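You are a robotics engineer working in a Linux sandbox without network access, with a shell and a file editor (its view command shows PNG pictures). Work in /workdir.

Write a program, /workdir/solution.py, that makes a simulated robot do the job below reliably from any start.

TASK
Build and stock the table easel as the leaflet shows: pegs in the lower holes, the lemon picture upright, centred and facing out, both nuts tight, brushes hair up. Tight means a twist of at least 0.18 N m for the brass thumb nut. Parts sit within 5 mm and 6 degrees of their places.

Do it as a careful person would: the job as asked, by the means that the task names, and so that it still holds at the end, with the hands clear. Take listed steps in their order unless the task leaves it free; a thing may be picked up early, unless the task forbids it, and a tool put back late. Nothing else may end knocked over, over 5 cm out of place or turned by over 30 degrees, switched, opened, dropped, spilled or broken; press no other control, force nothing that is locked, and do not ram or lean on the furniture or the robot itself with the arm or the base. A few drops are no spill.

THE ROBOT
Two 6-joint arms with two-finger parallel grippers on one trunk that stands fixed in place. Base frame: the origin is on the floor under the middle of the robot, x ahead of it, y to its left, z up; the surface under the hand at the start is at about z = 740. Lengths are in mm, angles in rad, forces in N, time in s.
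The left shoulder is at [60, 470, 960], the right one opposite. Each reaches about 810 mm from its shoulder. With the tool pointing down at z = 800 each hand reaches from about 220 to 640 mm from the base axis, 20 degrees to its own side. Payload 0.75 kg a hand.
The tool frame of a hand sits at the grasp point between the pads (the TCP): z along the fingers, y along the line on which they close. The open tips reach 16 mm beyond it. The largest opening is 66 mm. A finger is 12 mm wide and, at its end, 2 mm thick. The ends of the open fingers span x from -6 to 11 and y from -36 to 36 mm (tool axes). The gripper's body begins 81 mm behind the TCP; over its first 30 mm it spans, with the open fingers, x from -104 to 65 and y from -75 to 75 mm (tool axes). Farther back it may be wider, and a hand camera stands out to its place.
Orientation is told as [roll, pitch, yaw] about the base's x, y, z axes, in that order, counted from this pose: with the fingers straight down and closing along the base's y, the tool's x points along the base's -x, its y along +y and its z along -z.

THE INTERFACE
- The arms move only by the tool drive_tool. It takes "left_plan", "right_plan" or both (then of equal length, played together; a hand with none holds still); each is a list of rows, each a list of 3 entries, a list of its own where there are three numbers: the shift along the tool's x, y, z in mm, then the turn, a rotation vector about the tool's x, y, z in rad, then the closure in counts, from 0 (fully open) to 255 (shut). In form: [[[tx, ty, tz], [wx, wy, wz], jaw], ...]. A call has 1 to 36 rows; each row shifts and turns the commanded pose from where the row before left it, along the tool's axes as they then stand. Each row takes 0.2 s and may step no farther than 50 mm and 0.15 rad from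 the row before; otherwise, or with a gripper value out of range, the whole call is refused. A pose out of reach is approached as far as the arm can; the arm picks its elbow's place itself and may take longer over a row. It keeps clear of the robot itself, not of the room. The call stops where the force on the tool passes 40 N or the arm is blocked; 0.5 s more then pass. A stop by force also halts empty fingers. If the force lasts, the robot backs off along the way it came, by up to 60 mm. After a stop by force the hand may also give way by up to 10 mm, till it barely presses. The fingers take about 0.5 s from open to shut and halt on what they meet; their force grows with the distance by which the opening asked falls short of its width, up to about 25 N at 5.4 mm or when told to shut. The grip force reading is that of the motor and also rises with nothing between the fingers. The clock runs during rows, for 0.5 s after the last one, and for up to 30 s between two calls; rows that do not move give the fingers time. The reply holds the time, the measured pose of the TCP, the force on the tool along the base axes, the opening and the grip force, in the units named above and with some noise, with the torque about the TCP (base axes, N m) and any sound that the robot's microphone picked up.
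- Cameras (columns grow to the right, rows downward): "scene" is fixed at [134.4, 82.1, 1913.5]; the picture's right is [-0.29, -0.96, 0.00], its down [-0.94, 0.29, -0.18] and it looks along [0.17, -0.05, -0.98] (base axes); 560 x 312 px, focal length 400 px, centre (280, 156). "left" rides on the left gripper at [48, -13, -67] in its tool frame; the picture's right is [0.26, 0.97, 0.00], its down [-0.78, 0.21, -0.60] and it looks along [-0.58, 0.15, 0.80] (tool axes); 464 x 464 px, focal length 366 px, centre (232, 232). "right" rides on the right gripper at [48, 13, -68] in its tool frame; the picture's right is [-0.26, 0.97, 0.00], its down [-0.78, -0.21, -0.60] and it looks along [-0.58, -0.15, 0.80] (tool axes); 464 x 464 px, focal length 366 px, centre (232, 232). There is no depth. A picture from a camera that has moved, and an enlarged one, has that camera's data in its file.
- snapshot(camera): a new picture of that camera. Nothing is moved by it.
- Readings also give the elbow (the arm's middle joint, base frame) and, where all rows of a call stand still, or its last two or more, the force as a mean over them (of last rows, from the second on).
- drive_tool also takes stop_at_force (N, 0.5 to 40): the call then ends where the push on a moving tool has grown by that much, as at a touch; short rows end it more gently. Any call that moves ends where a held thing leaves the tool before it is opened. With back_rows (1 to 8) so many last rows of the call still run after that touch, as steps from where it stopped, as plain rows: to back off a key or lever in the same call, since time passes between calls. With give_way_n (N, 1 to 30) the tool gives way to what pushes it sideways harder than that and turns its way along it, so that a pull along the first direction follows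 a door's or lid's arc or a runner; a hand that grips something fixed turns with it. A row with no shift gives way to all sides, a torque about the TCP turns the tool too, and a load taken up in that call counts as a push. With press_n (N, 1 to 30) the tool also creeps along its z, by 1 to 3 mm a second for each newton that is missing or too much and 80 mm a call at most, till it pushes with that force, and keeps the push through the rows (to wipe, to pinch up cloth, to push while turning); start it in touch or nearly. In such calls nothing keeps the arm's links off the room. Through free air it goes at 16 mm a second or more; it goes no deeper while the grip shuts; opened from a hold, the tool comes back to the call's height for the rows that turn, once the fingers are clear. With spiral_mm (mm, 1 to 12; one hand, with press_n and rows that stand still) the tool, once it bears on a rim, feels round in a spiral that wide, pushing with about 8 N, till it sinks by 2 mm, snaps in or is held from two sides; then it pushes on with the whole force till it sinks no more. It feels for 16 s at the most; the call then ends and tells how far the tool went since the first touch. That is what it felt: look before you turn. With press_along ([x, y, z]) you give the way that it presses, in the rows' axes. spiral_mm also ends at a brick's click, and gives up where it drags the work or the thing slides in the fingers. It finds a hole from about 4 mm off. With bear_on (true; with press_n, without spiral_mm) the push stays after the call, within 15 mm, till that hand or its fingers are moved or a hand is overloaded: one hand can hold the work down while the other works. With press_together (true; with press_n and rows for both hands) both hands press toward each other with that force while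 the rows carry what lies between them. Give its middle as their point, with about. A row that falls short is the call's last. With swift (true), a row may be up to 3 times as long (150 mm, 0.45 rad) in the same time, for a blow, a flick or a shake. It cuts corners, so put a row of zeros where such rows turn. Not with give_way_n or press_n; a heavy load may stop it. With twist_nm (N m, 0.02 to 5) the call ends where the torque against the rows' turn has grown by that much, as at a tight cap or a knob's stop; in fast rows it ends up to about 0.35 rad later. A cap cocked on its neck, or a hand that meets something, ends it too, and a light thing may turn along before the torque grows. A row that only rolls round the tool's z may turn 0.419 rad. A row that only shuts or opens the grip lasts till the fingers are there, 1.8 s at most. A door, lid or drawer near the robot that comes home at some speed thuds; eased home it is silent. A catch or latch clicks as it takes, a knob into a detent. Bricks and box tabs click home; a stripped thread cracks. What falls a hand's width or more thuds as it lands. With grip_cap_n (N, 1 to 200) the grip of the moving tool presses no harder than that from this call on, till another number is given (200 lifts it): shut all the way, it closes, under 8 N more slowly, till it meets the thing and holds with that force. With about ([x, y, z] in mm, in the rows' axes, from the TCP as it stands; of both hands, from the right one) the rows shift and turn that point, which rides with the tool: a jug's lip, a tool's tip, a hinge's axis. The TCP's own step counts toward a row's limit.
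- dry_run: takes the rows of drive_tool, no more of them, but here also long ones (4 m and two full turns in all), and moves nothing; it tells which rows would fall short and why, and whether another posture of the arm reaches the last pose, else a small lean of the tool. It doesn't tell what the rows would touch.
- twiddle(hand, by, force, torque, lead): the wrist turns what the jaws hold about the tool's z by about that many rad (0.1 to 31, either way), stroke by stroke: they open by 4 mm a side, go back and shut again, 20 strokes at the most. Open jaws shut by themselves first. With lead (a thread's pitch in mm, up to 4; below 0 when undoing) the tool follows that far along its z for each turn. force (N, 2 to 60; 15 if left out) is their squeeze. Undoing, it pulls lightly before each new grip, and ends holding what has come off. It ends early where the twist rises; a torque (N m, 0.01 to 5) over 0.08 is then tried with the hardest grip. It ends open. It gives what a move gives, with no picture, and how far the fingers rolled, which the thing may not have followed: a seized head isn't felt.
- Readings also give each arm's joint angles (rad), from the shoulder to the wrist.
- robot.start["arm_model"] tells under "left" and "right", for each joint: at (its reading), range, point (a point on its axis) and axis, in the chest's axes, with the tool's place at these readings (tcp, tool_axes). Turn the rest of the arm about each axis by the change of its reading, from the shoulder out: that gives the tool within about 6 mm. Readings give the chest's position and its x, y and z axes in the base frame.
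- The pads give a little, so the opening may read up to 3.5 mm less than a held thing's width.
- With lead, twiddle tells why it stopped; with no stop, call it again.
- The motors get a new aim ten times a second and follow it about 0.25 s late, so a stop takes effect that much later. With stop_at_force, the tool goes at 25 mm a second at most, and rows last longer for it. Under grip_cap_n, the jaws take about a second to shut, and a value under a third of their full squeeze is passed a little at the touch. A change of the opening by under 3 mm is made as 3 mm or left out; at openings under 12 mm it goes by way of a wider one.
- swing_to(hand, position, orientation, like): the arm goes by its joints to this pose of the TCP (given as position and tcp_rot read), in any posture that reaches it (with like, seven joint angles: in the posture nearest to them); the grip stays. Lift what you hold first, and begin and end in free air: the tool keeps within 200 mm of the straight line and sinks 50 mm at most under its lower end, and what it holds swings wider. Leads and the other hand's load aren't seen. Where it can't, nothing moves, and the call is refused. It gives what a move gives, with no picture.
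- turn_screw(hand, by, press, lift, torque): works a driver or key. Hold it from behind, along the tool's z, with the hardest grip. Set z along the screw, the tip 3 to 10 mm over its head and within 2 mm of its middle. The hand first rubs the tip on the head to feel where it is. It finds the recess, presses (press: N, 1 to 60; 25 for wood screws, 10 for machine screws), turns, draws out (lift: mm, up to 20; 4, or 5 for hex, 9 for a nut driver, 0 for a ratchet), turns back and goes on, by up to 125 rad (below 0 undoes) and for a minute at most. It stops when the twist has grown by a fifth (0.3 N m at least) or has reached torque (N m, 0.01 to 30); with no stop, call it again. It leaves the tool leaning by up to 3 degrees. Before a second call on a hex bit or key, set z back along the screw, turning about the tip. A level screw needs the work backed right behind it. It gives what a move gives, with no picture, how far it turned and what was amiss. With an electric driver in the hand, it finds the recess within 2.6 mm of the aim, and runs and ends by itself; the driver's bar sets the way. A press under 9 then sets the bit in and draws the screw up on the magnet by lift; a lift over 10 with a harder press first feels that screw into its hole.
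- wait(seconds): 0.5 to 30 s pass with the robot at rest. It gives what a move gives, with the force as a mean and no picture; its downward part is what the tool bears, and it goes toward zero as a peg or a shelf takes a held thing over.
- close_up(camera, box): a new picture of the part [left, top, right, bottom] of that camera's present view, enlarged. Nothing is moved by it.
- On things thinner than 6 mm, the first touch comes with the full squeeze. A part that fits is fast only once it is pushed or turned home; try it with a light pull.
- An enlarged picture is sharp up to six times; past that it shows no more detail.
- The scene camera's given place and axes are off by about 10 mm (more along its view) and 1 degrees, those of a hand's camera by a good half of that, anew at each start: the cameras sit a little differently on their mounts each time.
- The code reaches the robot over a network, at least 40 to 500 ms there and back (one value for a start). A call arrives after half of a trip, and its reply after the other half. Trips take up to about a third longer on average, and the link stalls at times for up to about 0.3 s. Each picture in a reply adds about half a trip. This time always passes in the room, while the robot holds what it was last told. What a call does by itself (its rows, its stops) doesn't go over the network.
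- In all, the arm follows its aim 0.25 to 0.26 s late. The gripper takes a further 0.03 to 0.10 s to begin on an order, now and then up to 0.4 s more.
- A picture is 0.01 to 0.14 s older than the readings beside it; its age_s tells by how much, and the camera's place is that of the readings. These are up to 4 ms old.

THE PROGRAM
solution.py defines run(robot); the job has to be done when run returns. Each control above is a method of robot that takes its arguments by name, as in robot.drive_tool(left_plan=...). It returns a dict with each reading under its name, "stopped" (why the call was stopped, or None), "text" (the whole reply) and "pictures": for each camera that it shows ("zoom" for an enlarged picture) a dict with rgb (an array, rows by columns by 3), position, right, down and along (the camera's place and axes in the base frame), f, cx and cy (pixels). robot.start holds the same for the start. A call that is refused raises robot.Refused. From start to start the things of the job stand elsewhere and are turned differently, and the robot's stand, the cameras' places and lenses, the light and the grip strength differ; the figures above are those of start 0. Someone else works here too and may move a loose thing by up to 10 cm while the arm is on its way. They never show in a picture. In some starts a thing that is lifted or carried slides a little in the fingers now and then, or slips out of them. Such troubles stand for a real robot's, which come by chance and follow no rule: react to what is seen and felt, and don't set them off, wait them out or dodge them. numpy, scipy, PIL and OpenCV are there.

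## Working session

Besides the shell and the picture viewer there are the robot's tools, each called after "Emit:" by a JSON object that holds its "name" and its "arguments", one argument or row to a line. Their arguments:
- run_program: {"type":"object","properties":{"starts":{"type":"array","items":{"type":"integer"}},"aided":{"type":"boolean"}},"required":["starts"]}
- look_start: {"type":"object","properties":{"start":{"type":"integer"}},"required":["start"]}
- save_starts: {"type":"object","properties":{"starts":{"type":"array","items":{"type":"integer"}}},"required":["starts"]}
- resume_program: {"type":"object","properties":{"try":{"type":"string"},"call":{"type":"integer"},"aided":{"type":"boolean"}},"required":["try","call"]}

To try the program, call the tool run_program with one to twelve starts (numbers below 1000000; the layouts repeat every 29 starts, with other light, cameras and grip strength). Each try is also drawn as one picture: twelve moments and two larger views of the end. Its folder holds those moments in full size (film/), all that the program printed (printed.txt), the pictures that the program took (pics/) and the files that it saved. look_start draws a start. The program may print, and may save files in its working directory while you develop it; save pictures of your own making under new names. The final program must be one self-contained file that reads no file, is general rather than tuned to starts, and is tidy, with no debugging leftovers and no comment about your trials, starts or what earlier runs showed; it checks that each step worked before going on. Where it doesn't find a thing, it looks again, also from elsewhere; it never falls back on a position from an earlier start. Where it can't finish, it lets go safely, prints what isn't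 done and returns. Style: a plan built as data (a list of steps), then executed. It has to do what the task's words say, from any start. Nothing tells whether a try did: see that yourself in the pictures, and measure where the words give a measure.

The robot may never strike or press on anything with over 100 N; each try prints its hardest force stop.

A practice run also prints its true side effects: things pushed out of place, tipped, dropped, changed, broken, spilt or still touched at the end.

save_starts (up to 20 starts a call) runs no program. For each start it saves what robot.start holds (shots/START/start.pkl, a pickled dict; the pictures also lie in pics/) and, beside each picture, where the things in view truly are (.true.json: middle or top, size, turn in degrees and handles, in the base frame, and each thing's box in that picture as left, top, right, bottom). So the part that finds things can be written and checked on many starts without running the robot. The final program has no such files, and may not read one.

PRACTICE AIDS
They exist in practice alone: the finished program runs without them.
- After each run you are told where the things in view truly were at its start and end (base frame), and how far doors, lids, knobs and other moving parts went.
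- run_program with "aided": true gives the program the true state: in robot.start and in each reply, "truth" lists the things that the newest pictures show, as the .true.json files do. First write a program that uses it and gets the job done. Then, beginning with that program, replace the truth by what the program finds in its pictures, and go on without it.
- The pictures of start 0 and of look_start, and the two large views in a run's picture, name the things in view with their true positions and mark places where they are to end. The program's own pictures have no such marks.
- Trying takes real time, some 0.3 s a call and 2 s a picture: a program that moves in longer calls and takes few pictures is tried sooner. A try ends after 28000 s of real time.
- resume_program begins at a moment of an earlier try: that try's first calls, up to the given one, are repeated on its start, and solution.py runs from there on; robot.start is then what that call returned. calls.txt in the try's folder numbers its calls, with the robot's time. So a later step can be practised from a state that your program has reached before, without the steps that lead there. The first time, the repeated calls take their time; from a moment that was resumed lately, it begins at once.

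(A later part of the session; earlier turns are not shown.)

View /workdir/runs/044_start100/film.png

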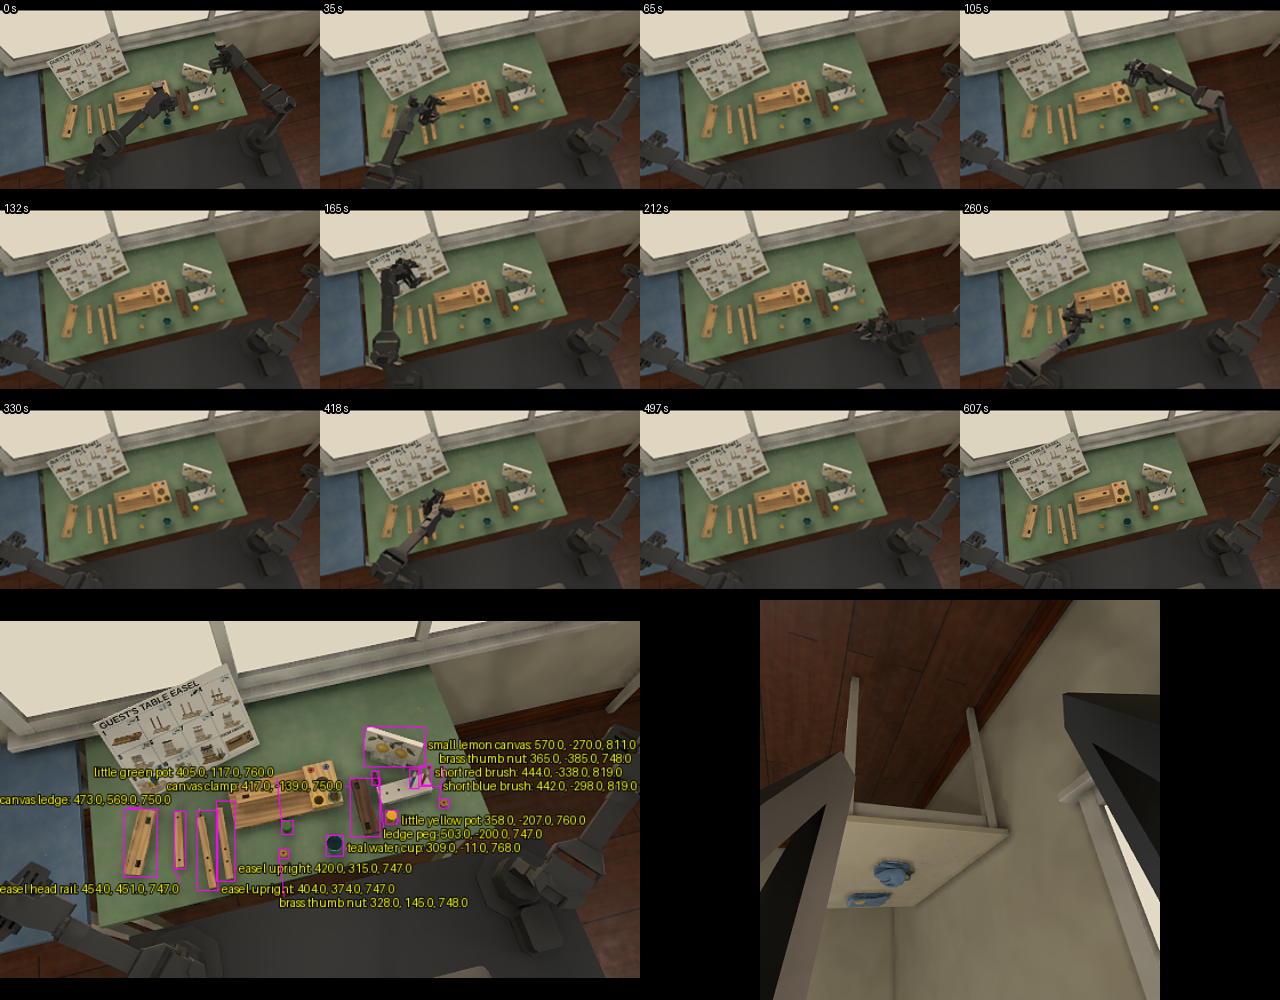

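View /workdir/runs/044_start114/film.png

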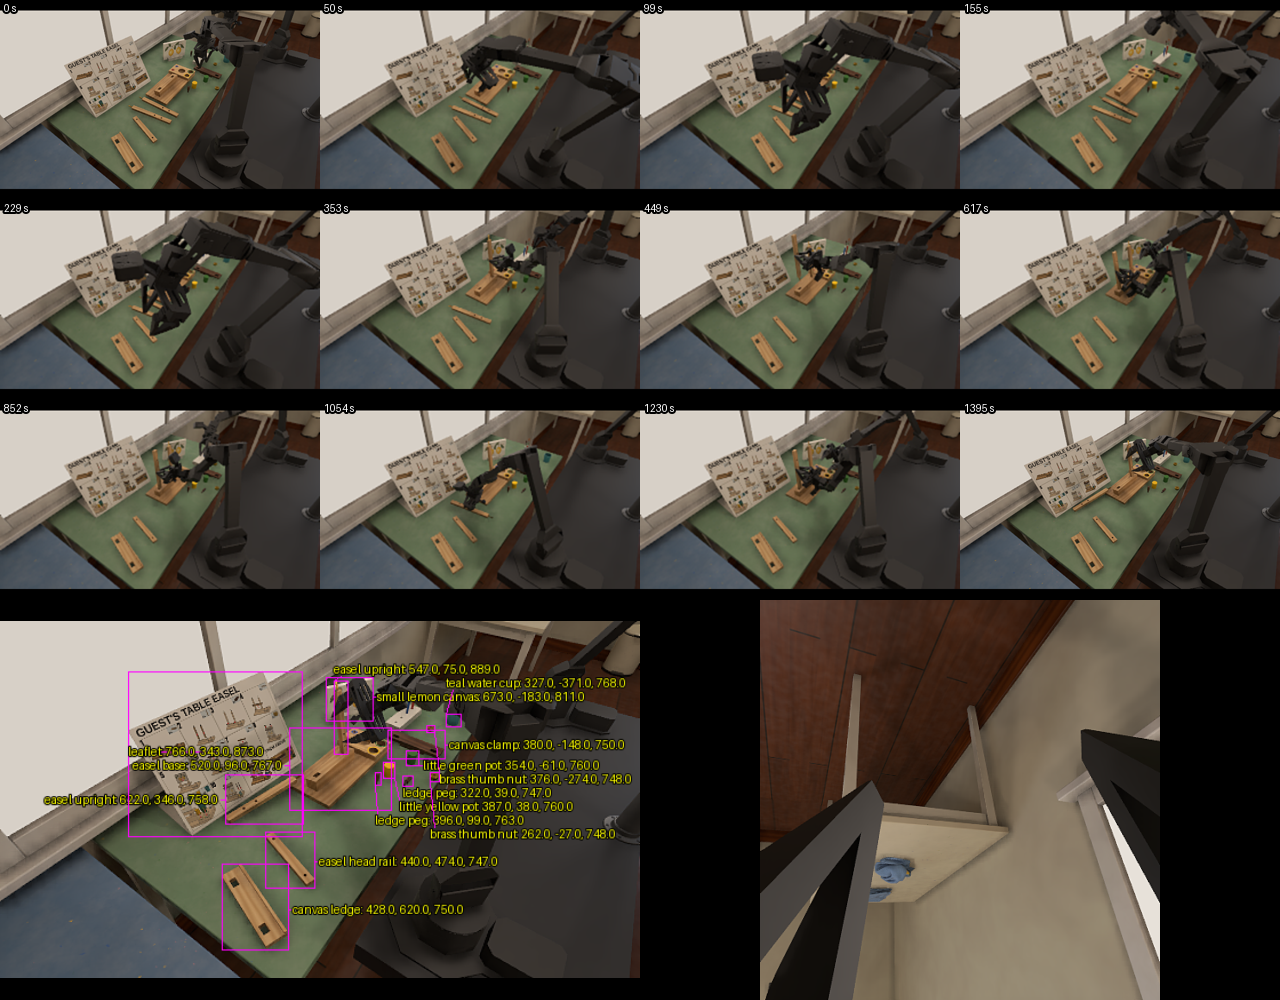

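```bash
cd /workdir; cat rp.py; cat harness.py; cat dev_full.py; cat src/f_world.py
```

```text
import os,sys;os.environ['NOOV']='1'
from harness import *
import harness
S['log']=sys.stdout
def setup(run,call):
    key,rec=pickle.load(open(glob.glob(f'runs/{run}*/rec{call}.pkl')[0],'rb'))
    return load(key)[0],rec
def feed(w,e):
    for a,q,wd in zip(w.arms,e['q'],e['width']):
        if np.abs(q-a.joints.reading).max()>1e-4:a.joints.moved(q)
        a.width=wd
    S['truth']=e['truth'];S['calls']=e['call']
    return [Picture([a.camera for a in w.arms if a.name==p[0]][0],p[1] if p[1].ndim==3 else cv2.imdecode(p[1],1),*p[2:]) for p in e['pics']]
def draw(w,picture,things,around,size=440,pad=30,dots=True):
    px=picture.pixels(move(inv(picture.camera.T)@around.T,around.shape.points));c=(px.min(0)+px.max(0))/2;h=min(np.ptp(px,axis=0).max()/2+pad,190)
    k=size/2/h;M=np.array([[k,0,size/2-k*c[0]],[0,k,size/2-k*c[1]]])
    im=cv2.warpAffine((255*(picture.rgb[...,::-1]/255)**.65).astype(np.uint8),M,(size,size),flags=cv2.INTER_CUBIC)
    for t in things if dots else ():
        line=outline(picture,picture.camera.T,t.shape,t.T,w.backdrop([t]))
        if line is None:continue
        e,cl=find_edges(picture,line,3)
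        for p,ee,cc in zip(line.pixels[::2],e[::2],cl[::2]):
            cv2.circle(im,tuple(np.rint((M@np.r_[p,1])*8).astype(int)),9,(0,255,0) if cc>.3 and abs(ee)<2*line.grain else (255,0,0) if cc>.3 else (0,0,255),-1,cv2.LINE_AA,3)
    cv2.putText(im,str(S['calls']),(4,16),0,.5,(0,255,255));return im
def sheet(ims,cols):
    ims=ims+[ims[0]*0]*(-len(ims)%cols)
    cv2.imwrite('v/a.png',np.vstack([np.hstack(ims[i:i+cols]) for i in range(0,len(ims),cols)]))
import os
os.environ.setdefault('OMP_NUM_THREADS','1');os.environ.setdefault('OPENBLAS_NUM_THREADS','1')
import pickle,time,glob,traceback,json,resource,lib
from lib import *
np.set_printoptions(precision=2,suppress=True,linewidth=220)
S={'calls':0,'pics':0,'reply':None,'log':None,'rows':0}
def fmt(a):
    if isinstance(a,(float,np.floating)):return '%.2f'%a
    if isinstance(a,(list,tuple)):return '['+' '.join(map(fmt,a))+']'
    if isinstance(a,np.ndarray) and a.ndim==1:return '('+' '.join(map(fmt,a))+')'
    return '-' if a is None else str(a)
def note(*a):
    if isinstance(a[0],World):return checkpoint(a[0],len(a[0].done))
    print(f"c{S['calls']} p{S['pics']}",*map(fmt,a),file=S['log'],flush=True)
lib.note=note
def key(r):return '%.1f_%s'%(r['time'],'_'.join('%.2f'%x for x in (r['left_joint angles'][0],r['right_joint angles'][0])))
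class Counting:
    def __init__(s,robot):s.r=robot;s.start=robot.start;s.Refused=robot.Refused
    def __getattr__(s,n):
        def f(**k):
            if time.time()-S['t0']>S.get('limit',6000):raise TimeoutError('watchdog')
            r=getattr(s.r,n)(**k);S['calls']+=1;S['pics']+=n in('snapshot','close_up');S['rows']+=len(k.get('left_plan',k.get('right_plan',[])))
            if 'left_joint angles' in r:S['reply']=r
            if r.get('truth'):S['truth']=r['truth']
            if r.get('stopped'):note('STOP',r['stopped'])
            if r.get('sound') or 'sound' in r['text'] or 'hear' in r['text']:note('SOUND',[l for l in r['text'].splitlines() if 'sound' in l or 'hear' in l])
            return r
        return f
def save_rec():
    if S.get('rec'):pickle.dump((S['reckey'],S['rec']),open(f"rec{S['recname']}.pkl",'wb'))
def checkpoint(w,tag,extra=None):
    w.call('wait',seconds=0.5);r=w.robot;w.robot=None
    pickle.dump((w,tag,extra,{k:S[k] for k in('calls','pics','rows')}),open(f"/workdir/ck/{key(S['reply'])}.pkl",'wb'));w.robot=r
    if 'rec' in S:save_rec();S['rec']=[];S['reckey']=key(S['reply']);S['recname']=S['calls']
    note('CHECKPOINT',tag,'t=%.1f'%S['reply']['time'],key(S['reply']),'rows',S['rows'],'wall %.0f cpu %.0f mb %d'%(time.time()-S['t0'],time.process_time(),resource.getrusage(0).ru_maxrss/1000))
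def load(k):
    w,tag,extra,s=pickle.load(open(f'/workdir/ck/{k}.pkl','rb'))
    for t in w.things.values():t.shape=SHAPES[t.kind];t.last_up=getattr(t,'last_up',Z);t.turned=getattr(t,'turned',0.)
    if not hasattr(w,'setbacks'):w.setbacks=0
    if not hasattr(w,'pulled'):w.pulled=False
    if not hasattr(w,'done'):w.done=[p.thing for p in PLAN[:tag]]
    return w,tag,extra,s
def begin(robot):
    S['log']=open('log.txt','w');S['t0']=time.time();robot=Counting(robot)
    if robot.start['time']<5:return World(robot),None,None
    k=key(robot.start);t=float(k.split('_')[0])
    ks=[os.path.basename(f)[:-4] for f in glob.glob('/workdir/ck/*_'+k.split('_',1)[1]+'.pkl')]
    w,tag,extra,s=load(min(ks,key=lambda x:abs(float(x.split('_')[0])-t)));w.robot=robot;S['calls']=s['calls'];S['reply']=robot.start
    return w,tag,extra
def overlay(w,picture,things,name):
    im=np.ascontiguousarray(picture.rgb[...,::-1]).copy()
    for t in things:
        if not t.found:continue
        line=outline(picture,picture.camera.T,t.shape,t.T,w.backdrop([t]))
        if line is None:continue
        e,c=find_edges(picture,line,3)
        for p,ee,cc in zip(line.pixels[::2],e[::2],c[::2]):
            cv2.circle(im,tuple(np.rint(p*8).astype(int)),7,(0,255,0) if cc>.3 and abs(ee)<2*line.grain else (255,0,0) if cc>.3 else (0,0,255),-1,cv2.LINE_AA,3)
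    os.makedirs('ov',exist_ok=True);cv2.imwrite(f'ov_{name}.jpg',im)
study0=World.study
def study(w,pictures,things):
    things=list(things)
    if 'rec' in S:S['rec'].append(dict(call=S['calls'],q=[a.joints.reading.copy() for a in w.arms],width=[a.width for a in w.arms],pics=[(p.camera.name,cv2.imencode('.png',p.rgb,[cv2.IMWRITE_PNG_COMPRESSION,1])[1],p.focal,p.centre+0.5) for p in pictures],things=[t.name for t in things],truth=S.get('truth')))
    r=study0(w,pictures,things)
    for k,p in enumerate(pictures):overlay(w,p,things,'%04d'%(S['calls']-len(pictures)+1+k))
    return r
if not os.environ.get('NOOV'):World.study=study
def force(arm):
    r=S['reply'];return np.array(r[arm.name+'_force']),arm.excess()*1000
KIND={'base':'easel base','upright':'easel upright','peg':'ledge peg','ledge':'canvas ledge','canvas':'small lemon canvas','clamp':'canvas clamp','rail':'easel head rail','nut':'brass thumb nut','cup':'teal water cup','yellow pot':'little yellow pot','green pot':'little green pot','red brush':'short red brush','blue brush':'short blue brush','holder':'canvas holder','rack':'peg holder'}
def true_of(t):
    tr=S.get('truth') or []
    c=[np.array(x['centre'],float) for x in tr if x['name']==KIND.get(t.kind)]
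    return min(c,key=lambda p:norm(p-t.middle)) if c else None
from harness import *
def tr(t):
    c=[x for x in S.get('truth') or [] if t.found and x['name']==KIND[t.kind] and norm(np.array(x['centre'])-t.middle)<40]
    return [(x['centre'],x['yaw']) for x in c]
def run(robot):
    w,tag,f=begin(robot)
    try:
        try:
            if tag is None:survey(w)
            S['rec']=[];note(w)
            if not getattr(w,'roomy',0):persist(w,'room',lambda:make_room(w));w.roomy=1;note(w)
            if os.path.exists('/workdir/hook.py'):exec(open('/workdir/hook.py').read())
            for k,step in enumerate(PLAN):
                if k<len(w.done):continue
                note('STEP',step.thing,step.skill.__name__)
                carry_out(w,step)
                note('truth',tr(w[step.thing]),tr(w['canvas']),tr(w['base']));note(w)
            for step in inspect(w):print('ASTRAY',step.thing)
            note('FINISHED')
        except Trouble as e:
            note('GAVE UP',e);print('GAVE UP',e)
        let_go(w)
    except Exception as e:
        note(traceback.format_exc());print('CRASH',repr(e))
    save_rec();note('END wall %.0f cpu %.0f'%(time.time()-S['t0'],time.process_time()))


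# ---------------------------------------------------------------- the world: looking and keeping clear

THINGS = {'base': 'base', 'leaflet': 'leaflet', 'canvas': 'canvas', 'holder': 'holder', 'rack': 'rack',
          'ledge': 'ledge', 'upright 1': 'upright', 'upright 2': 'upright', 'rail': 'rail', 'clamp': 'clamp',
          'cup': 'cup', 'yellow pot': 'yellow pot', 'green pot': 'green pot', 'red brush': 'red brush',
          'blue brush': 'blue brush', 'nut 1': 'nut', 'nut 2': 'nut', 'peg 1': 'peg', 'peg 2': 'peg'}
PLATFORM = Shape([Solid(box((-200, 170), (-900, 900), (600, 845)))]
                 + [Solid(box((-20, 140), (y - 80, y + 80), (845, 1010))) for y in (-470, 470)])
UNSEEN = Shape([Solid(box((200, 1100), (-900, 900), (TABLE_Z, TABLE_Z + 160)))])
SEEN = 0.48


class World:
    """The robot, the things on the table and what the pictures tell of them."""

    def __init__(self, robot):
        self.robot, self.belief, self.random = robot, Filter(), np.random.default_rng(0)
        self.arms = [Arm(self, name) for name in SIDES]
        self.things = {name: Thing(self.belief, name, kind) for name, kind in THINGS.items()}
        self.lenses = {name: Picture(None, shot['rgb'], shot['f'], (shot['cx'], shot['cy']))
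                       for name, shot in robot.start['pictures'].items()}
        self.table, self.surveyed = np.array([(450.0, 0.0), (451.0, 1.0)]), False
        self.done, self.setbacks, self.pulled, self.time = [], 0, False, 0.0

    def __getitem__(self, name):
        return self.things[name]

    def other(self, arm):
        return self.arms[arm is self.arms[0]]

    def holder_of(self, thing):
        return next((arm for arm in self.arms if arm.load is thing), None)

    def swap(self, one, other):
        self.things[one], self.things[other] = self[other], self[one]
        self[one].name, self[other].name = one, other

    def relocate(self, thing, T):
        """Notes that a thing has been taken from where it rested."""
        if self['holder'].parent is thing:
            self['holder'].put(self['holder'].T, flat_doubt(4, 0.04))
        thing.parent, thing.local = None, T

    def say(self, text):
        print(f'{self.time:5.0f} s  {text}')

    def call(self, control, **arguments):
        reply = getattr(self.robot, control)(**arguments)
        self.time = reply.get('time', self.time)
        for arm in self.arms:
            if arm.name + '_joint angles' in reply:
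                reading, arm.width = joint_reading(reply, arm.name), reply[arm.name + '_grip_width']
                arm.wrench = np.array([reply[arm.name + '_force'], reply[arm.name + '_wrist_torque']])
                if arm.name + '_plan' in arguments or np.abs(reading - arm.joints.reading).max() > 1e-4:
                    arm.joints.moved(reading)
        return reply

    def placed(self, without=()):
        return [(thing.shape, thing.T) for thing in self.things.values() if thing.found and thing not in without]

    def backdrop(self, without=()):
        """All that a camera may see."""
        top = Shape([Solid(box(*self.table.T, (TABLE_Z - 30, TABLE_Z)), 'table')])
        return self.placed(without) + [(top, np.eye(4))] + [part for arm in self.arms for part in arm.placed()]

    def window(self, camera, C, points):
        """The part of a camera's view, as left, top, right and bottom, that shows some points enlarged."""
        lens = self.lenses[camera.name]
        pixels = np.clip(lens.pixels(move(inv(C), points)), 0, lens.size)
        share = np.clip(((np.ptp(pixels, axis=0) + 16) / lens.size).max(), 1 / 4, 1)
        corner = np.clip((pixels.min(0) + pixels.max(0) - share * lens.size) / 2, 0, (1 - share) * lens.size)
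        return np.rint(np.r_[corner, corner + share * lens.size]).astype(int).tolist()

    def shoot(self, camera, window=None):
        if window is None or window[2] - window[0] > 0.8 * self.lenses[camera.name].size[0]:
            shot = self.call('snapshot', camera=camera.name)['pictures'][camera.name]
        else:
            shot = self.call('close_up', camera=camera.name, box=window)['pictures']['zoom']
        return Picture(camera, shot['rgb'], shot['f'], (shot['cx'], shot['cy']))

    def fit(self, picture, thing, sought=None):
        spread = self.belief.spread(relative(thing, picture.camera))
        found = fit(picture, picture.camera.T, thing.shape, thing.T, self.backdrop([thing]), spread, sought)
        return found if found and found.count >= 22 else None

    def measure(self, picture, thing, sought=None):
        """Corrects the belief by a thing's edges in a picture. Gives the fit, or None if the thing is hidden."""
        for again in (True, True, False):
            found = self.fit(picture, thing, sought)
            if not found or found.quality < SEEN:
                return found
            G, step = relative(thing, picture.camera), gap(thing.T, found.T)
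            self.belief.correct(G, step)
            if not again or norm(step[:3]) < 4 and norm(step[3:]) < 0.03:
                self.belief.P = self.belief.narrowed(G, found.information)
                return found

    def track(self, pictures, thing):
        """Measures a thing in some pictures and allows for a jolt if that fits them clearly better. Tells for each
        picture whether the thing was seen, or None if it was hidden."""
        before, outcomes = self.belief.state(), []
        for jolt, order in ((0, 1), (1, 1), (1, -1))[:len(pictures) + 1]:
            self.belief.restore(before)
            thing.loosen(jolt)
            fits = [self.measure(picture, thing) for picture in pictures[::order]][::order]
            if len(pictures) > 1:
                fits = [found and self.fit(picture, thing) for found, picture in zip(fits, pictures)]
            if not jolt:
                weights = np.array([min(found.count, 80) if found else 1e-3 for found in fits])
            thing.quality = np.average([found.quality if found else 0.4 for found in fits], weights=weights)
            merit = thing.quality - 0.08 if jolt else max(thing.quality, SEEN)
            outcomes.append((merit, self.belief.state(), [found and bool(found.quality >= SEEN) for found in fits]))
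            if merit > 0.85 or weights.max() < 30:
                break
        _, state, seen = max(outcomes, key=lambda outcome: outcome[0])
        self.belief.restore(state)
        note('    jolt', thing.name, [outcome[0] for outcome in outcomes]) if state is not outcomes[0][1] else 0  # note
        return seen

    def picture(self, camera, points=None):
        """A new picture, enlarged around the points if any are given."""
        return self.shoot(camera, None if points is None else self.window(camera, camera.T, points))

    def study(self, pictures, things):
        return {thing: self.track(pictures, thing) for thing in things if thing.found}

    def look(self, camera, things):
        return {thing: seen[0] for thing, seen in self.study([self.picture(camera)], things).items()}

    def obstacles(self, arm, without=()):
        unseen = [] if self.surveyed else [(UNSEEN, np.eye(4))]
        return self.placed([arm.load, *without]) + self.other(arm).placed() + [(PLATFORM, np.eye(4))] + unseen


def clearance(points, radii, obstacles, floor=TABLE_Z, most=30.0):
    """For each set of spheres, its least distance from the table and the obstacles, up to a most."""
    least = np.minimum((points[..., 2] - radii).min(1) - floor, most)
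    low, high = (points - radii[:, None]).min(1) - most, (points + radii[:, None]).max(1) + most
    for shape, T in obstacles:
        corners = move(T, box(*zip(shape.low, shape.high)))
        sets = np.flatnonzero(((low < corners.max(0)) & (high > corners.min(0))).all(1) & (least > -3))
        local = (points[sets] - T[:3, 3]) @ T[:3, :3]
        i, j = np.nonzero(np.maximum(shape.low - local, local - shape.high).max(2) - radii < least[sets, None])
        if len(i):
            distance = np.min([solid.distance(local[i, j]) for solid in shape.solids], 0)
            np.minimum.at(least, sets[i], distance - radii[j])
    return least


def arm_clearance(arm, postures, obstacles, opening=None, laden=False, floor=TABLE_Z):
    """The clearance of an arm, and of its load if laden, in each posture."""
    points, radii = arm.spheres(postures, arm.width if opening is None else opening)
    if laden and arm.load:
        skin, tools = move(arm.load.local, SKINS[arm.load.kind]), forward(arm.side, postures)
        points = np.concatenate([points, skin @ tools[:, :3, :3].transpose(0, 2, 1) + tools[:, None, :3, 3]], 1)
        radii = np.r_[radii, np.zeros(len(skin))]
    return clearance(points, radii, obstacles, floor)


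SKINS = {kind: shape.skin(max(6, shape.radius / 10)) for kind, shape in SHAPES.items()}
KEPT_UPRIGHT = ('cup', 'yellow pot', 'green pot')


def route(arm, goal, margin=18.0, sway=0.5):
    """Postures that take an arm to a goal posture clear of everything, by way of random ones if need be."""
    world, start = arm.world, arm.q
    obstacles, weights = world.obstacles(arm), np.array([550, 500, 400, 130, 220, 110])
    ends = arm_clearance(arm, np.array([start, goal]), obstacles, laden=True) - 1.5

    def lean(postures):
        if arm.load is None or arm.load.kind not in KEPT_UPRIGHT:
            return np.zeros(len(postures))
        return angle_between((forward(arm.side, postures) @ arm.load.local)[:, :3, 2], Z)

    def passable(postures):
        room = [end + 0.08 * norm((postures - q) * weights) for end, q in zip(ends, (start, goal))]
        return ((arm_clearance(arm, postures, obstacles, laden=True) >= np.minimum(np.minimum(*room), margin))
                & (lean(postures) < lean(np.array([start, goal])).max() + sway))

    def leg(a, b):
        return np.linspace(a, b, int(norm((b - a) * weights) / 18) + 2)

    def around(q):
        """Postures above and behind one."""
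        tools = [shift(0, 0, up) @ forward(arm.side, q) @ shift(0, 0, -back)
                 for up, back in ((70, 0), (180, 0), (320, 0), (0, 70), (80, 70), (200, 140))]
        return np.vstack([inverse(arm.side, np.array(tools)), q - np.outer((0.25, 0.55, 0.9), np.eye(6)[1])])

    nodes, verdicts = np.array([start, goal]), {}
    for spread in (0, 0.2, 0.3, 0.5, 0.5, 1, 1, 1.5, 2):
        extra = np.vstack([around(start), around(goal)])
        if spread:
            mixed = nodes[world.random.integers(len(nodes), size=(2, 30))]
            extra = mixed[0] + world.random.uniform(0, 0.5, (30, 1)) * (mixed[1] - mixed[0])
            extra += spread * (world.random.normal(0, (0.3, 0.25, 0.3, 0.5, 0.4, 0.5), (30, 6)) - (0, 0.3, 0, 0, 0, 0))
        extra = extra[slack(extra) > 0]
        nodes = np.vstack([nodes, extra[passable(extra)]]) if len(extra) else nodes
        lengths = norm((nodes[:, None] - nodes) * weights) + 120
        for _ in range(80):
            failed = np.array([edge for edge, passed in verdicts.items() if not passed], int).reshape(-1, 2)
            blame = 15 * np.bincount(failed.ravel(), minlength=len(nodes))
            costs = lengths + blame + blame[:, None]
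            costs[failed[:, 0], failed[:, 1]] = costs[failed[:, 1], failed[:, 0]] = np.inf
            before = dijkstra(costs, indices=1, return_predecessors=True)[1]
            if before[0] < 0:
                break
            way = [0]
            while way[-1] != 1:
                way.append(before[way[-1]])
            for i, j in zip(way, way[1:]):
                if (i, j) not in verdicts:
                    verdicts[i, j] = passable(leg(nodes[i], nodes[j])).all()
                if not verdicts[i, j]:
                    break
            else:
                return [leg(nodes[i], nodes[j]) for i, j in zip(way, way[1:])]
    raise Trouble(f'no way was found for the {arm.name} arm')


def drive(arm, legs):
    for leg in legs:
        arm.follow(leg[1:], pace=40.0 if arm.load else 80.0)


def travel(arm, goal):
    """Takes an arm to a posture; the other arm makes way if need be."""
    other = arm.world.other(arm)
    if np.abs(goal - arm.q).max() > 0.02:
        try:
            legs = route(arm, goal)
        except Trouble:
            if not other.load:
                drive(other, route(other, Arm.PARKED))
            legs = route(arm, goal, 10.0, 1.2)
        drive(arm, legs)


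def park(*arms):
    for arm in arms:
        if np.abs(Arm.PARKED - arm.q).max() > 0.15:
            travel(arm, Arm.PARKED)
```

```bash
cd /workdir; head -c 1500 runs/044_start100/calls.txt; echo; cat runs/044_start100/pics/011_left.json; echo; ls runs/044_start100/film; cat src/d_belief.py; sed -n 1,213p src/c_vision.py
```

```text
1 1.0 s swing_to
2 2.1 s swing_to
3 5.5 s drive_tool
4 9.1 s drive_tool
5 9.5 s snapshot
6 13.3 s drive_tool
7 13.8 s snapshot
8 17.2 s drive_tool
9 17.6 s snapshot
10 20.4 s drive_tool
11 20.8 s snapshot
12 23.6 s drive_tool
13 24.1 s snapshot
14 35.0 s drive_tool
15 35.5 s snapshot
16 45.9 s drive_tool
17 46.3 s snapshot
18 55.5 s drive_tool
19 56.0 s snapshot
20 65.5 s drive_tool
21 69.6 s drive_tool
22 70.1 s snapshot
23 74.0 s drive_tool
24 74.5 s snapshot
25 78.3 s drive_tool
26 78.7 s snapshot
27 87.9 s drive_tool
28 88.3 s snapshot
29 95.9 s drive_tool
30 96.3 s snapshot
31 104.5 s drive_tool
32 105.0 s snapshot
33 112.1 s drive_tool
34 112.5 s snapshot
35 118.8 s drive_tool
36 119.2 s snapshot
37 125.0 s drive_tool
38 125.4 s snapshot
39 132.2 s drive_tool
40 135.3 s drive_tool
41 135.7 s snapshot
42 142.8 s drive_tool
43 143.3 s snapshot
44 148.7 s drive_tool
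45 149.1 s snapshot
46 154.3 s drive_tool
47 154.7 s snapshot
48 160.3 s drive_tool
49 160.7 s snapshot
50 165.0 s drive_tool
51 165.5 s snapshot
52 170.2 s drive_tool
53 170.6 s snapshot
54 175.8 s drive_tool
55 176.2 s snapshot
56 181.8 s drive_tool
57 182.3 s snapshot
58 188.3 s drive_tool
59 191.9 s drive_tool
60 192.4 s snapshot
61 197.6 s drive_tool
62 201.4 s drive_tool
63 201.8 s snapshot
64 207.8 s drive_tool
65 212.2 s drive_tool
66 212.6 s snapshot
67 218.5 s drive_tool
68 219.0 s snapshot
69 222.8 s drive_tool
70 223.2 s snapshot
71 227.7 s drive_tool
72 228.1 s snapshot
73 232.6 s drive_tool
74 233
{"position": [450.7, 177.5, 1104.6], "right": [-0.8527, 0.4427, -0.2771], "down": [0.4653, 0.885, -0.018], "along": [0.2372, -0.1443, -0.9607], "f": 366.0, "cx": 232.0, "cy": 232.0, "age_s": 0.027}
00_0s.png
01_35s.png
02_65s.png
03_105s.png
04_132s.png
05_165s.png
06_212s.png
07_260s.png
08_330s.png
09_418s.png
10_497s.png
11_607s.png


# ---------------------------------------------------------------- what is believed of the world

class Filter:
    """The joint covariance of all small errors. Its members keep the best guesses themselves."""
    SIZE = 180

    def __init__(self):
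        self.P, self.members, self.used = np.zeros((self.SIZE, self.SIZE)), [], 0

    def enrol(self, member, count):
        member.slot = slice(self.used, self.used + count)
        self.used += count
        self.members.append(member)

    def reset(self, slot, covariance):
        self.P[slot], self.P[:, slot] = 0, 0
        self.P[slot, slot] = covariance

    def state(self):
        return self.P.copy(), [vars(member).copy() for member in self.members]

    def restore(self, state):
        self.P = state[0].copy()
        for member, saved in zip(self.members, state[1]):
            vars(member).update(saved)

    def spread(self, G):
        return G @ self.P @ G.T + np.diag([0.04] * 3 + [0.0004] * 3) ** 2

    def correct(self, G, step):
        change = self.P @ G.T @ np.linalg.solve(self.spread(G), step)
        for member in self.members:
            member.absorb(change[member.slot])

    def narrowed(self, G, information):
        link = self.P @ G.T
        P = self.P - link @ np.linalg.solve(np.eye(6) + information @ self.spread(G), information) @ link.T
        return (P + P.T) / 2


class Frame:
    """A pose that is known roughly, in the base frame or riding on a parent."""

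    def __init__(self, belief, name):
        self.belief, self.name, self.parent, self.local = belief, name, None, None
        belief.enrol(self, 6)

    @property
    def T(self):
        if self.local is None:
            raise Trouble(f'the {self.name} has been lost from sight')
        return self.local if self.parent is None else self.parent.T @ self.local

    def absorb(self, change):
        if self.local is not None:
            self.local = nudge(self.local, change)

    def slopes(self):
        """Its twist in the base frame for each error that the filter holds."""
        J = np.zeros((6, Filter.SIZE)) if self.parent is None else self.parent.slopes()
        J[:, self.slot] = adjoint(self.T)
        return J

    def covariance(self, sigmas, pivot):
        """That of shifts and turns along the axes of a pivot, told in its own axes."""
        A = adjoint(inv(self.T) @ pivot)
        return A @ np.diag(np.square(sigmas)) @ A.T

    def put(self, T, sigmas, parent=None, pivot=None):
        self.parent, self.local = parent, T if parent is None else inv(parent.T) @ T
        self.belief.reset(self.slot, self.covariance(sigmas, shift(T[:3, 3]) if pivot is None else pivot))


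def doubt(shifted, turned_by):
    return np.array([shifted] * 3 + [turned_by] * 3)


def flat_doubt(shifted, turned_by):
    return np.array([shifted, shifted, 0.15, 0.001, 0.001, turned_by])


def relative(frame, to):
    """How the filter's errors move a frame, in its own axes, as seen from another."""
    return adjoint(inv(frame.T)) @ (frame.slopes() - to.slopes())


class Thing(Frame):
    """A thing of the job or near it; until it is found it has no pose."""

    def __init__(self, belief, name, kind):
        super().__init__(belief, name)
        self.kind, self.shape, self.handled, self.play, self.quality = kind, SHAPES[kind], False, None, None
        self.last_seen, self.last_up, self.turned = None, Z, 0.0

    def loosen(self, share=1.0):
        """Allows that it has moved by a share of its play."""
        play = self.covariance(doubt(2, 0.012), shift(self.middle)) if self.play is None else self.play
        self.belief.P[self.slot, self.slot] += share ** 2 * play

    def lose(self):
        self.last_seen, self.last_up, self.parent, self.local = self.middle, self.T[2, :3], None, None

    @property
    def found(self):
        return self.local is not None and (not isinstance(self.parent, Thing) or self.parent.found)

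    @property
    def middle(self):
        return move(self.T, self.shape.middle)


class Joints:
    """An arm's true angles: the readings plus a fixed error, one that drifts with posture, and rounding."""
    FIXED, DRIFT, ROUNDING = np.array([0.02, 0.01, 0.012, 0.045, 0.03, 0.04]), 0.0018, 0.0005

    def __init__(self, belief, side, reading):
        self.belief, self.side, self.reading, self.errors = belief, side, reading, np.zeros((3, 6))
        belief.enrol(self, 18)
        belief.reset(self.slot, np.diag(np.r_[self.FIXED, [self.DRIFT] * 6, [self.ROUNDING] * 6] ** 2))

    @property
    def q(self):
        return self.reading + self.errors.sum(0)

    @property
    def T(self):
        return forward(self.side, self.q)

    def absorb(self, change):
        self.errors = self.errors + change.reshape(3, 6)

    def slopes(self):
        J = np.zeros((6, Filter.SIZE))
        J[:, self.slot] = np.tile(screws(self.side, self.q), 3)
        return J

    def moved(self, reading):
        kept = np.exp(-norm(reading - self.reading) / 0.6)
        keep, P = np.repeat([1, kept, 0], 6), self.belief.P
        P[self.slot] *= keep[:, None]
        P[:, self.slot] *= keep
        P[self.slot, self.slot] += np.diag(np.repeat([0, self.DRIFT, self.ROUNDING], 6) ** 2 * (1 - keep ** 2))
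        self.reading, self.errors = reading, self.errors * keep.reshape(3, 6)


# ---------------------------------------------------------------- fitting models to pictures

def tone(rgb):
    """Brightness and two hues, all as logarithms, so that a camera's gains only shift them."""
    level = np.log(np.asarray(rgb, np.float32) + 12)
    red, green, blue = np.moveaxis(level, -1, 0)
    return np.stack([level.mean(-1) * 0.6, red - green, (red + green) / 2 - blue], -1)


class Picture:
    """An image with its lens and the camera that took it."""

    def __init__(self, camera, rgb, focal, centre):
        self.camera, self.rgb, self.focal, self.centre = camera, rgb, focal, np.array(centre) - 0.5
        self.size = np.array(rgb.shape[1::-1])
        self.blurred = {}

    def pixels(self, points):
        return points[..., :2] / np.maximum(points[..., 2:], 1e-3) * self.focal + self.centre

    def rays(self, pixels):
        return unit(np.c_[(pixels - self.centre) / self.focal, np.ones(len(pixels))])

    def holds(self, pixels, margin=0):
        return ((pixels > margin) & (pixels < self.size - 1 - margin)).all(-1)

    def sample(self, pixels, blur=1):
        if blur not in self.blurred:
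            self.blurred[blur] = cv2.GaussianBlur(self.rgb.astype(np.float32), (0, 0), 0.8 * blur)
        pixels = pixels.astype(np.float32)
        return cv2.remap(self.blurred[blur], pixels[..., 0], pixels[..., 1], cv2.INTER_LINEAR,
                         borderMode=cv2.BORDER_REPLICATE)


IN_HOLE = -0.5


def cast(origin, rays, placed):
    """Depth, paint, shade and index of the placed shape that each ray meets first."""
    depth, shades = np.full(len(rays), 1e6), np.full(len(rays), np.nan)
    paint, who = np.zeros(len(rays), int), np.full(len(rays), -1)
    for k, (shape, T) in enumerate(placed):
        middle = move(T, shape.middle) - origin
        near = np.flatnonzero(middle @ middle - (rays @ middle) ** 2 < shape.radius ** 2)
        if not len(near):
            continue
        start, along = (origin - T[:3, 3]) @ T[:3, :3], rays[near] @ T[:3, :3]
        for solid in shape.solids:
            middle = solid.middle - start
            close = middle @ middle - (along @ middle) ** 2 < solid.radius ** 2
            if not close.any():
                continue
            entry, leave, face = solid.span(start, along[close])
            shade = 0.2 * (solid.normals[face] @ T[2, :3] - 1)
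            for hole in solid.holes:
                first, last, _ = hole.span(start, along[close])
                through = (first <= entry + 0.01) & (last > entry)
                entry, shade = np.where(through, last, entry), np.where(through, IN_HOLE, shade)
            met = (entry < leave - 0.01) & (entry > 0) & (entry < depth[near[close]])
            i = near[close][met]
            depth[i], paint[i], shades[i], who[i] = entry[met], PAINTS[solid.colour], shade[met], k
    return depth, paint, shades, who


@dataclass
class Outline:
    """Points on a shape's visible edges: where they should show, how they move with its pose, and by how
    many pixels they may be off."""
    pixels: np.ndarray
    across: np.ndarray
    contrast: np.ndarray
    slopes: np.ndarray
    grain: float
    outward: np.ndarray = None

    @property
    def weight(self):
        """What each point counts for, since neighbours err together."""
        return min(30 / len(self.pixels), 0.5) / self.grain ** 2

    def weights(self, trust):
        """The same as a matrix, for points trusted that much, allowing that the shape looks swollen or shrunk."""
        each = self.weight * trust
        common = each * self.outward
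        return np.diag(each) - np.outer(common, common) / (common @ self.outward + (1.5 * self.grain) ** -2)


def outline(picture, C, shape, T, others, count=240):
    """The outline of a shape at T among others, seen from C; None where too little of it shows."""
    local = inv(C) @ T
    eye, edges = inv(local)[:3, 3], []
    for solid in shape.solids:
        facing = np.sum((eye - solid.edges[:, :1]) * solid.faces, 2) > 0
        edges.append(solid.edges[(facing[:, 0] != facing[:, 1]) | (facing.all(1) & solid.sharp)])
        edges += [hole.edges[hole.sharp] for hole in solid.holes]
    edges = np.vstack(edges)
    if not len(edges):
        return None
    lengths = norm(edges[:, 1] - edges[:, 0])
    run = (np.arange(8 * count) + 0.5) / (8 * count) * lengths.sum()
    ends = np.cumsum(lengths)
    k = np.searchsorted(ends, run)
    along = (edges[k, 1] - edges[k, 0]) / lengths[k, None]
    points = edges[k, 1] - along * (ends[k] - run)[:, None]
    seen = move(local, points)
    pixels = picture.pixels(seen)
    tangent = picture.pixels(move(local, points + 0.1 * along)) - pixels
    i = np.flatnonzero((seen[:, 2] > 15) & picture.holds(pixels, 4) & (norm(tangent) * seen[:, 2] > 0.025 * picture.focal))
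    i = i[np.sort(np.unique(np.floor(pixels[i] / 2) @ (1, 4096), return_index=True)[1])]
    if len(i) < 10:
        return None
    i = i[np.unique(np.linspace(0, len(i) - 1, 2 * count).astype(int))]
    points, seen, pixels, across = points[i], seen[i], pixels[i], unit(tangent[i])[:, ::-1] * (1, -1)
    rays = picture.rays(np.vstack([pixels - 1.2 * across, pixels + 1.2 * across])) @ C[:3, :3].T
    depth, paint, shade, who = (a.reshape(2, -1) for a in cast(C[:3, 3], rays, [(shape, T)] + others))
    beyond = (depth - norm(seen)) / (1.5 + 6 * norm(seen) / picture.focal) / np.where(who == 0, 1 if shape.symmetry else 3, 1)
    contrast = np.diff(TONES[paint] + shade[..., None] * X, axis=0)[0]
    contrast[(paint == PAINTS['brass']).any(0) & (norm(contrast) > 0.07)] = np.nan
    keep = ((beyond.min(0) > -1) & (np.abs(beyond).min(0) < 1) & (who == 0).any(0)
            & ~(norm(contrast) < 0.07) & (paint != PAINTS['black']).all(0))
    if keep.sum() < 10:
        return None
    pull = np.c_[across, -np.sum(across * seen[:, :2], 1) / seen[:, 2]] * picture.focal / seen[:, 2:] @ local[:3, :3]
    return Outline(pixels[keep], across[keep], unit(contrast[keep]), np.c_[pull, np.cross(points, pull)][keep],
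                   np.hypot(0.4, shape.roughness * picture.focal / np.median(seen[keep, 2])),
                   np.diff(1.0 * (who == 0), axis=0)[0, keep])


def responses(picture, line, reach, step=1):
    """Across each point of an outline: how well the picture shows its contrast there, and any contrast."""
    offsets = step * np.arange(-reach - 1, reach + 2)[None, :, None] * line.across[:, None]
    sideways = 1.5 * step * line.across[:, None, ::-1] * (1, -1)
    profile = sum(picture.sample(line.pixels[:, None] + offsets + k * sideways, step) for k in (-1, 0, 1)) / 3
    tones = tone(profile)
    change = (tones[:, 2:] - tones[:, :-2]) / 2
    match = np.sum(change * line.contrast[:, None], 2)
    score = np.where(np.isnan(match), 0.7 * norm(change), np.maximum(match, 0) ** 2 / (norm(change) + 1e-6))
    return score, norm(profile[:, 2:] - profile[:, :-2])


def find_edges(picture, line, reach):
    """How many pixels off each point its edge is found, and how clearly."""
    score, raw = responses(picture, line, reach)
    offsets, rows = np.arange(-reach, reach + 1), np.arange(len(score))
    inner, peaks = score[:, 1:-1], np.zeros_like(score)
    peaks[:, 1:-1] = inner * ((inner >= score[:, :-2]) & (inner > score[:, 2:]))
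    k = (np.sqrt(np.minimum(peaks, 0.12)) * np.exp(-0.5 * (offsets / (0.8 * reach)) ** 2)).argmax(1)
    clarity = np.clip((peaks[rows, k] - 0.008) / 0.025, 0, 1)
    k = np.clip(k, 2, len(offsets) - 3)
    k = k + np.stack([raw[rows, k - 1], raw[rows, k], raw[rows, k + 1]]).argmax(0) - 1
    a, b, c = raw[rows, k - 1], raw[rows, k], raw[rows, k + 1]
    return offsets[k] + np.clip((a - c) / (2 * np.minimum(a - 2 * b + c, -1e-6)), -1, 1), clarity


DRAWS = np.random.default_rng(0).standard_normal((2400, 6))


def search(picture, line, spread):
    """The step, within a spread of poses, that lays an outline best on the picture's edges."""
    thin = slice(None, None, len(line.pixels) // 120 + 1)
    line = Outline(line.pixels[thin], line.across[thin], line.contrast[thin], line.slopes[thin], line.grain)
    J, prior = line.slopes, np.linalg.inv(spread)
    sway = np.sqrt(np.sum(J @ spread * J, 1).max())
    if sway < 1.2:
        return np.zeros(6)
    step = int(sway / 10) + 1
    reach = int(3.5 * sway / step) + 4
    score = np.minimum(responses(picture, line, reach, step)[0] / 0.05, 1)
    steps = DRAWS @ np.linalg.cholesky(spread).T * np.linspace(0, 1.5, len(DRAWS))[:, None] ** 0.3
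    for width in np.geomspace(max(sway / step / 2.5, 1), 0.7, 4):
        smooth = gaussian_filter1d(score, width, axis=1) * (1 + width / 1.5) ** 0.7
        at = np.clip(np.rint(steps @ J.T / step).astype(int) + reach, 0, 2 * reach)
        merit = 40 * smooth[np.arange(len(J)), at].mean(1) - 0.5 * np.sum(steps @ prior * steps, 1)
        best = steps[np.argsort(-merit)[:24]]
        narrower = np.linalg.inv(prior + 3 * J.T @ J / len(J) / (width * step) ** 2)
        steps = np.vstack([best, np.repeat(best, 50, 0) + DRAWS[:1200] @ np.linalg.cholesky(narrower).T * 0.7])
    return best[0]


@dataclass
class Fit:
    """A pose found in a picture, the share of its outline's points that were seen there, and what that tells."""
    T: np.ndarray
    quality: float
    count: int
    information: np.ndarray


def fit(picture, C, shape, T, others, spread, sought=None):
    """Fits a shape, believed to be at T with that covariance, to a picture; None if it doesn't show."""
    line = outline(picture, C, shape, T, others)
    if line is None:
        return None
    prior, step = np.linalg.inv(spread), search(picture, line, spread if sought is None else sought)
    for reach in (5, 4, 3):
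        line = outline(picture, C, shape, nudge(T, step), others)
        if line is None:
            return None
        error, clarity = find_edges(picture, line, reach)
        J, more = line.slopes, np.zeros(6)
        for width in np.linspace(reach / 2, max(reach / 4, 1.5 * line.grain), 4):
            pull = J.T @ line.weights(clarity / (1 + ((error - J @ more) / width) ** 2) ** 2)
            information = pull @ J
            more = np.linalg.solve(information + prior, pull @ error - prior @ step)
        step = step + more
        if reach < 5 and np.abs(J @ more).max() < 0.4:
            break
    good = (clarity > 0.3) & (np.abs(error - J @ more) < 2 * line.grain)
    ways = (line.across @ np.array([np.cos(np.arange(12) * np.pi / 12), np.sin(np.arange(12) * np.pi / 12)])) ** 4
    worst = ((good @ ways + 3 * good.mean()) / (ways.sum(0) + 3)).min()
    return Fit(nudge(T, step), (good.mean() + worst) / 2, len(good), information)
```

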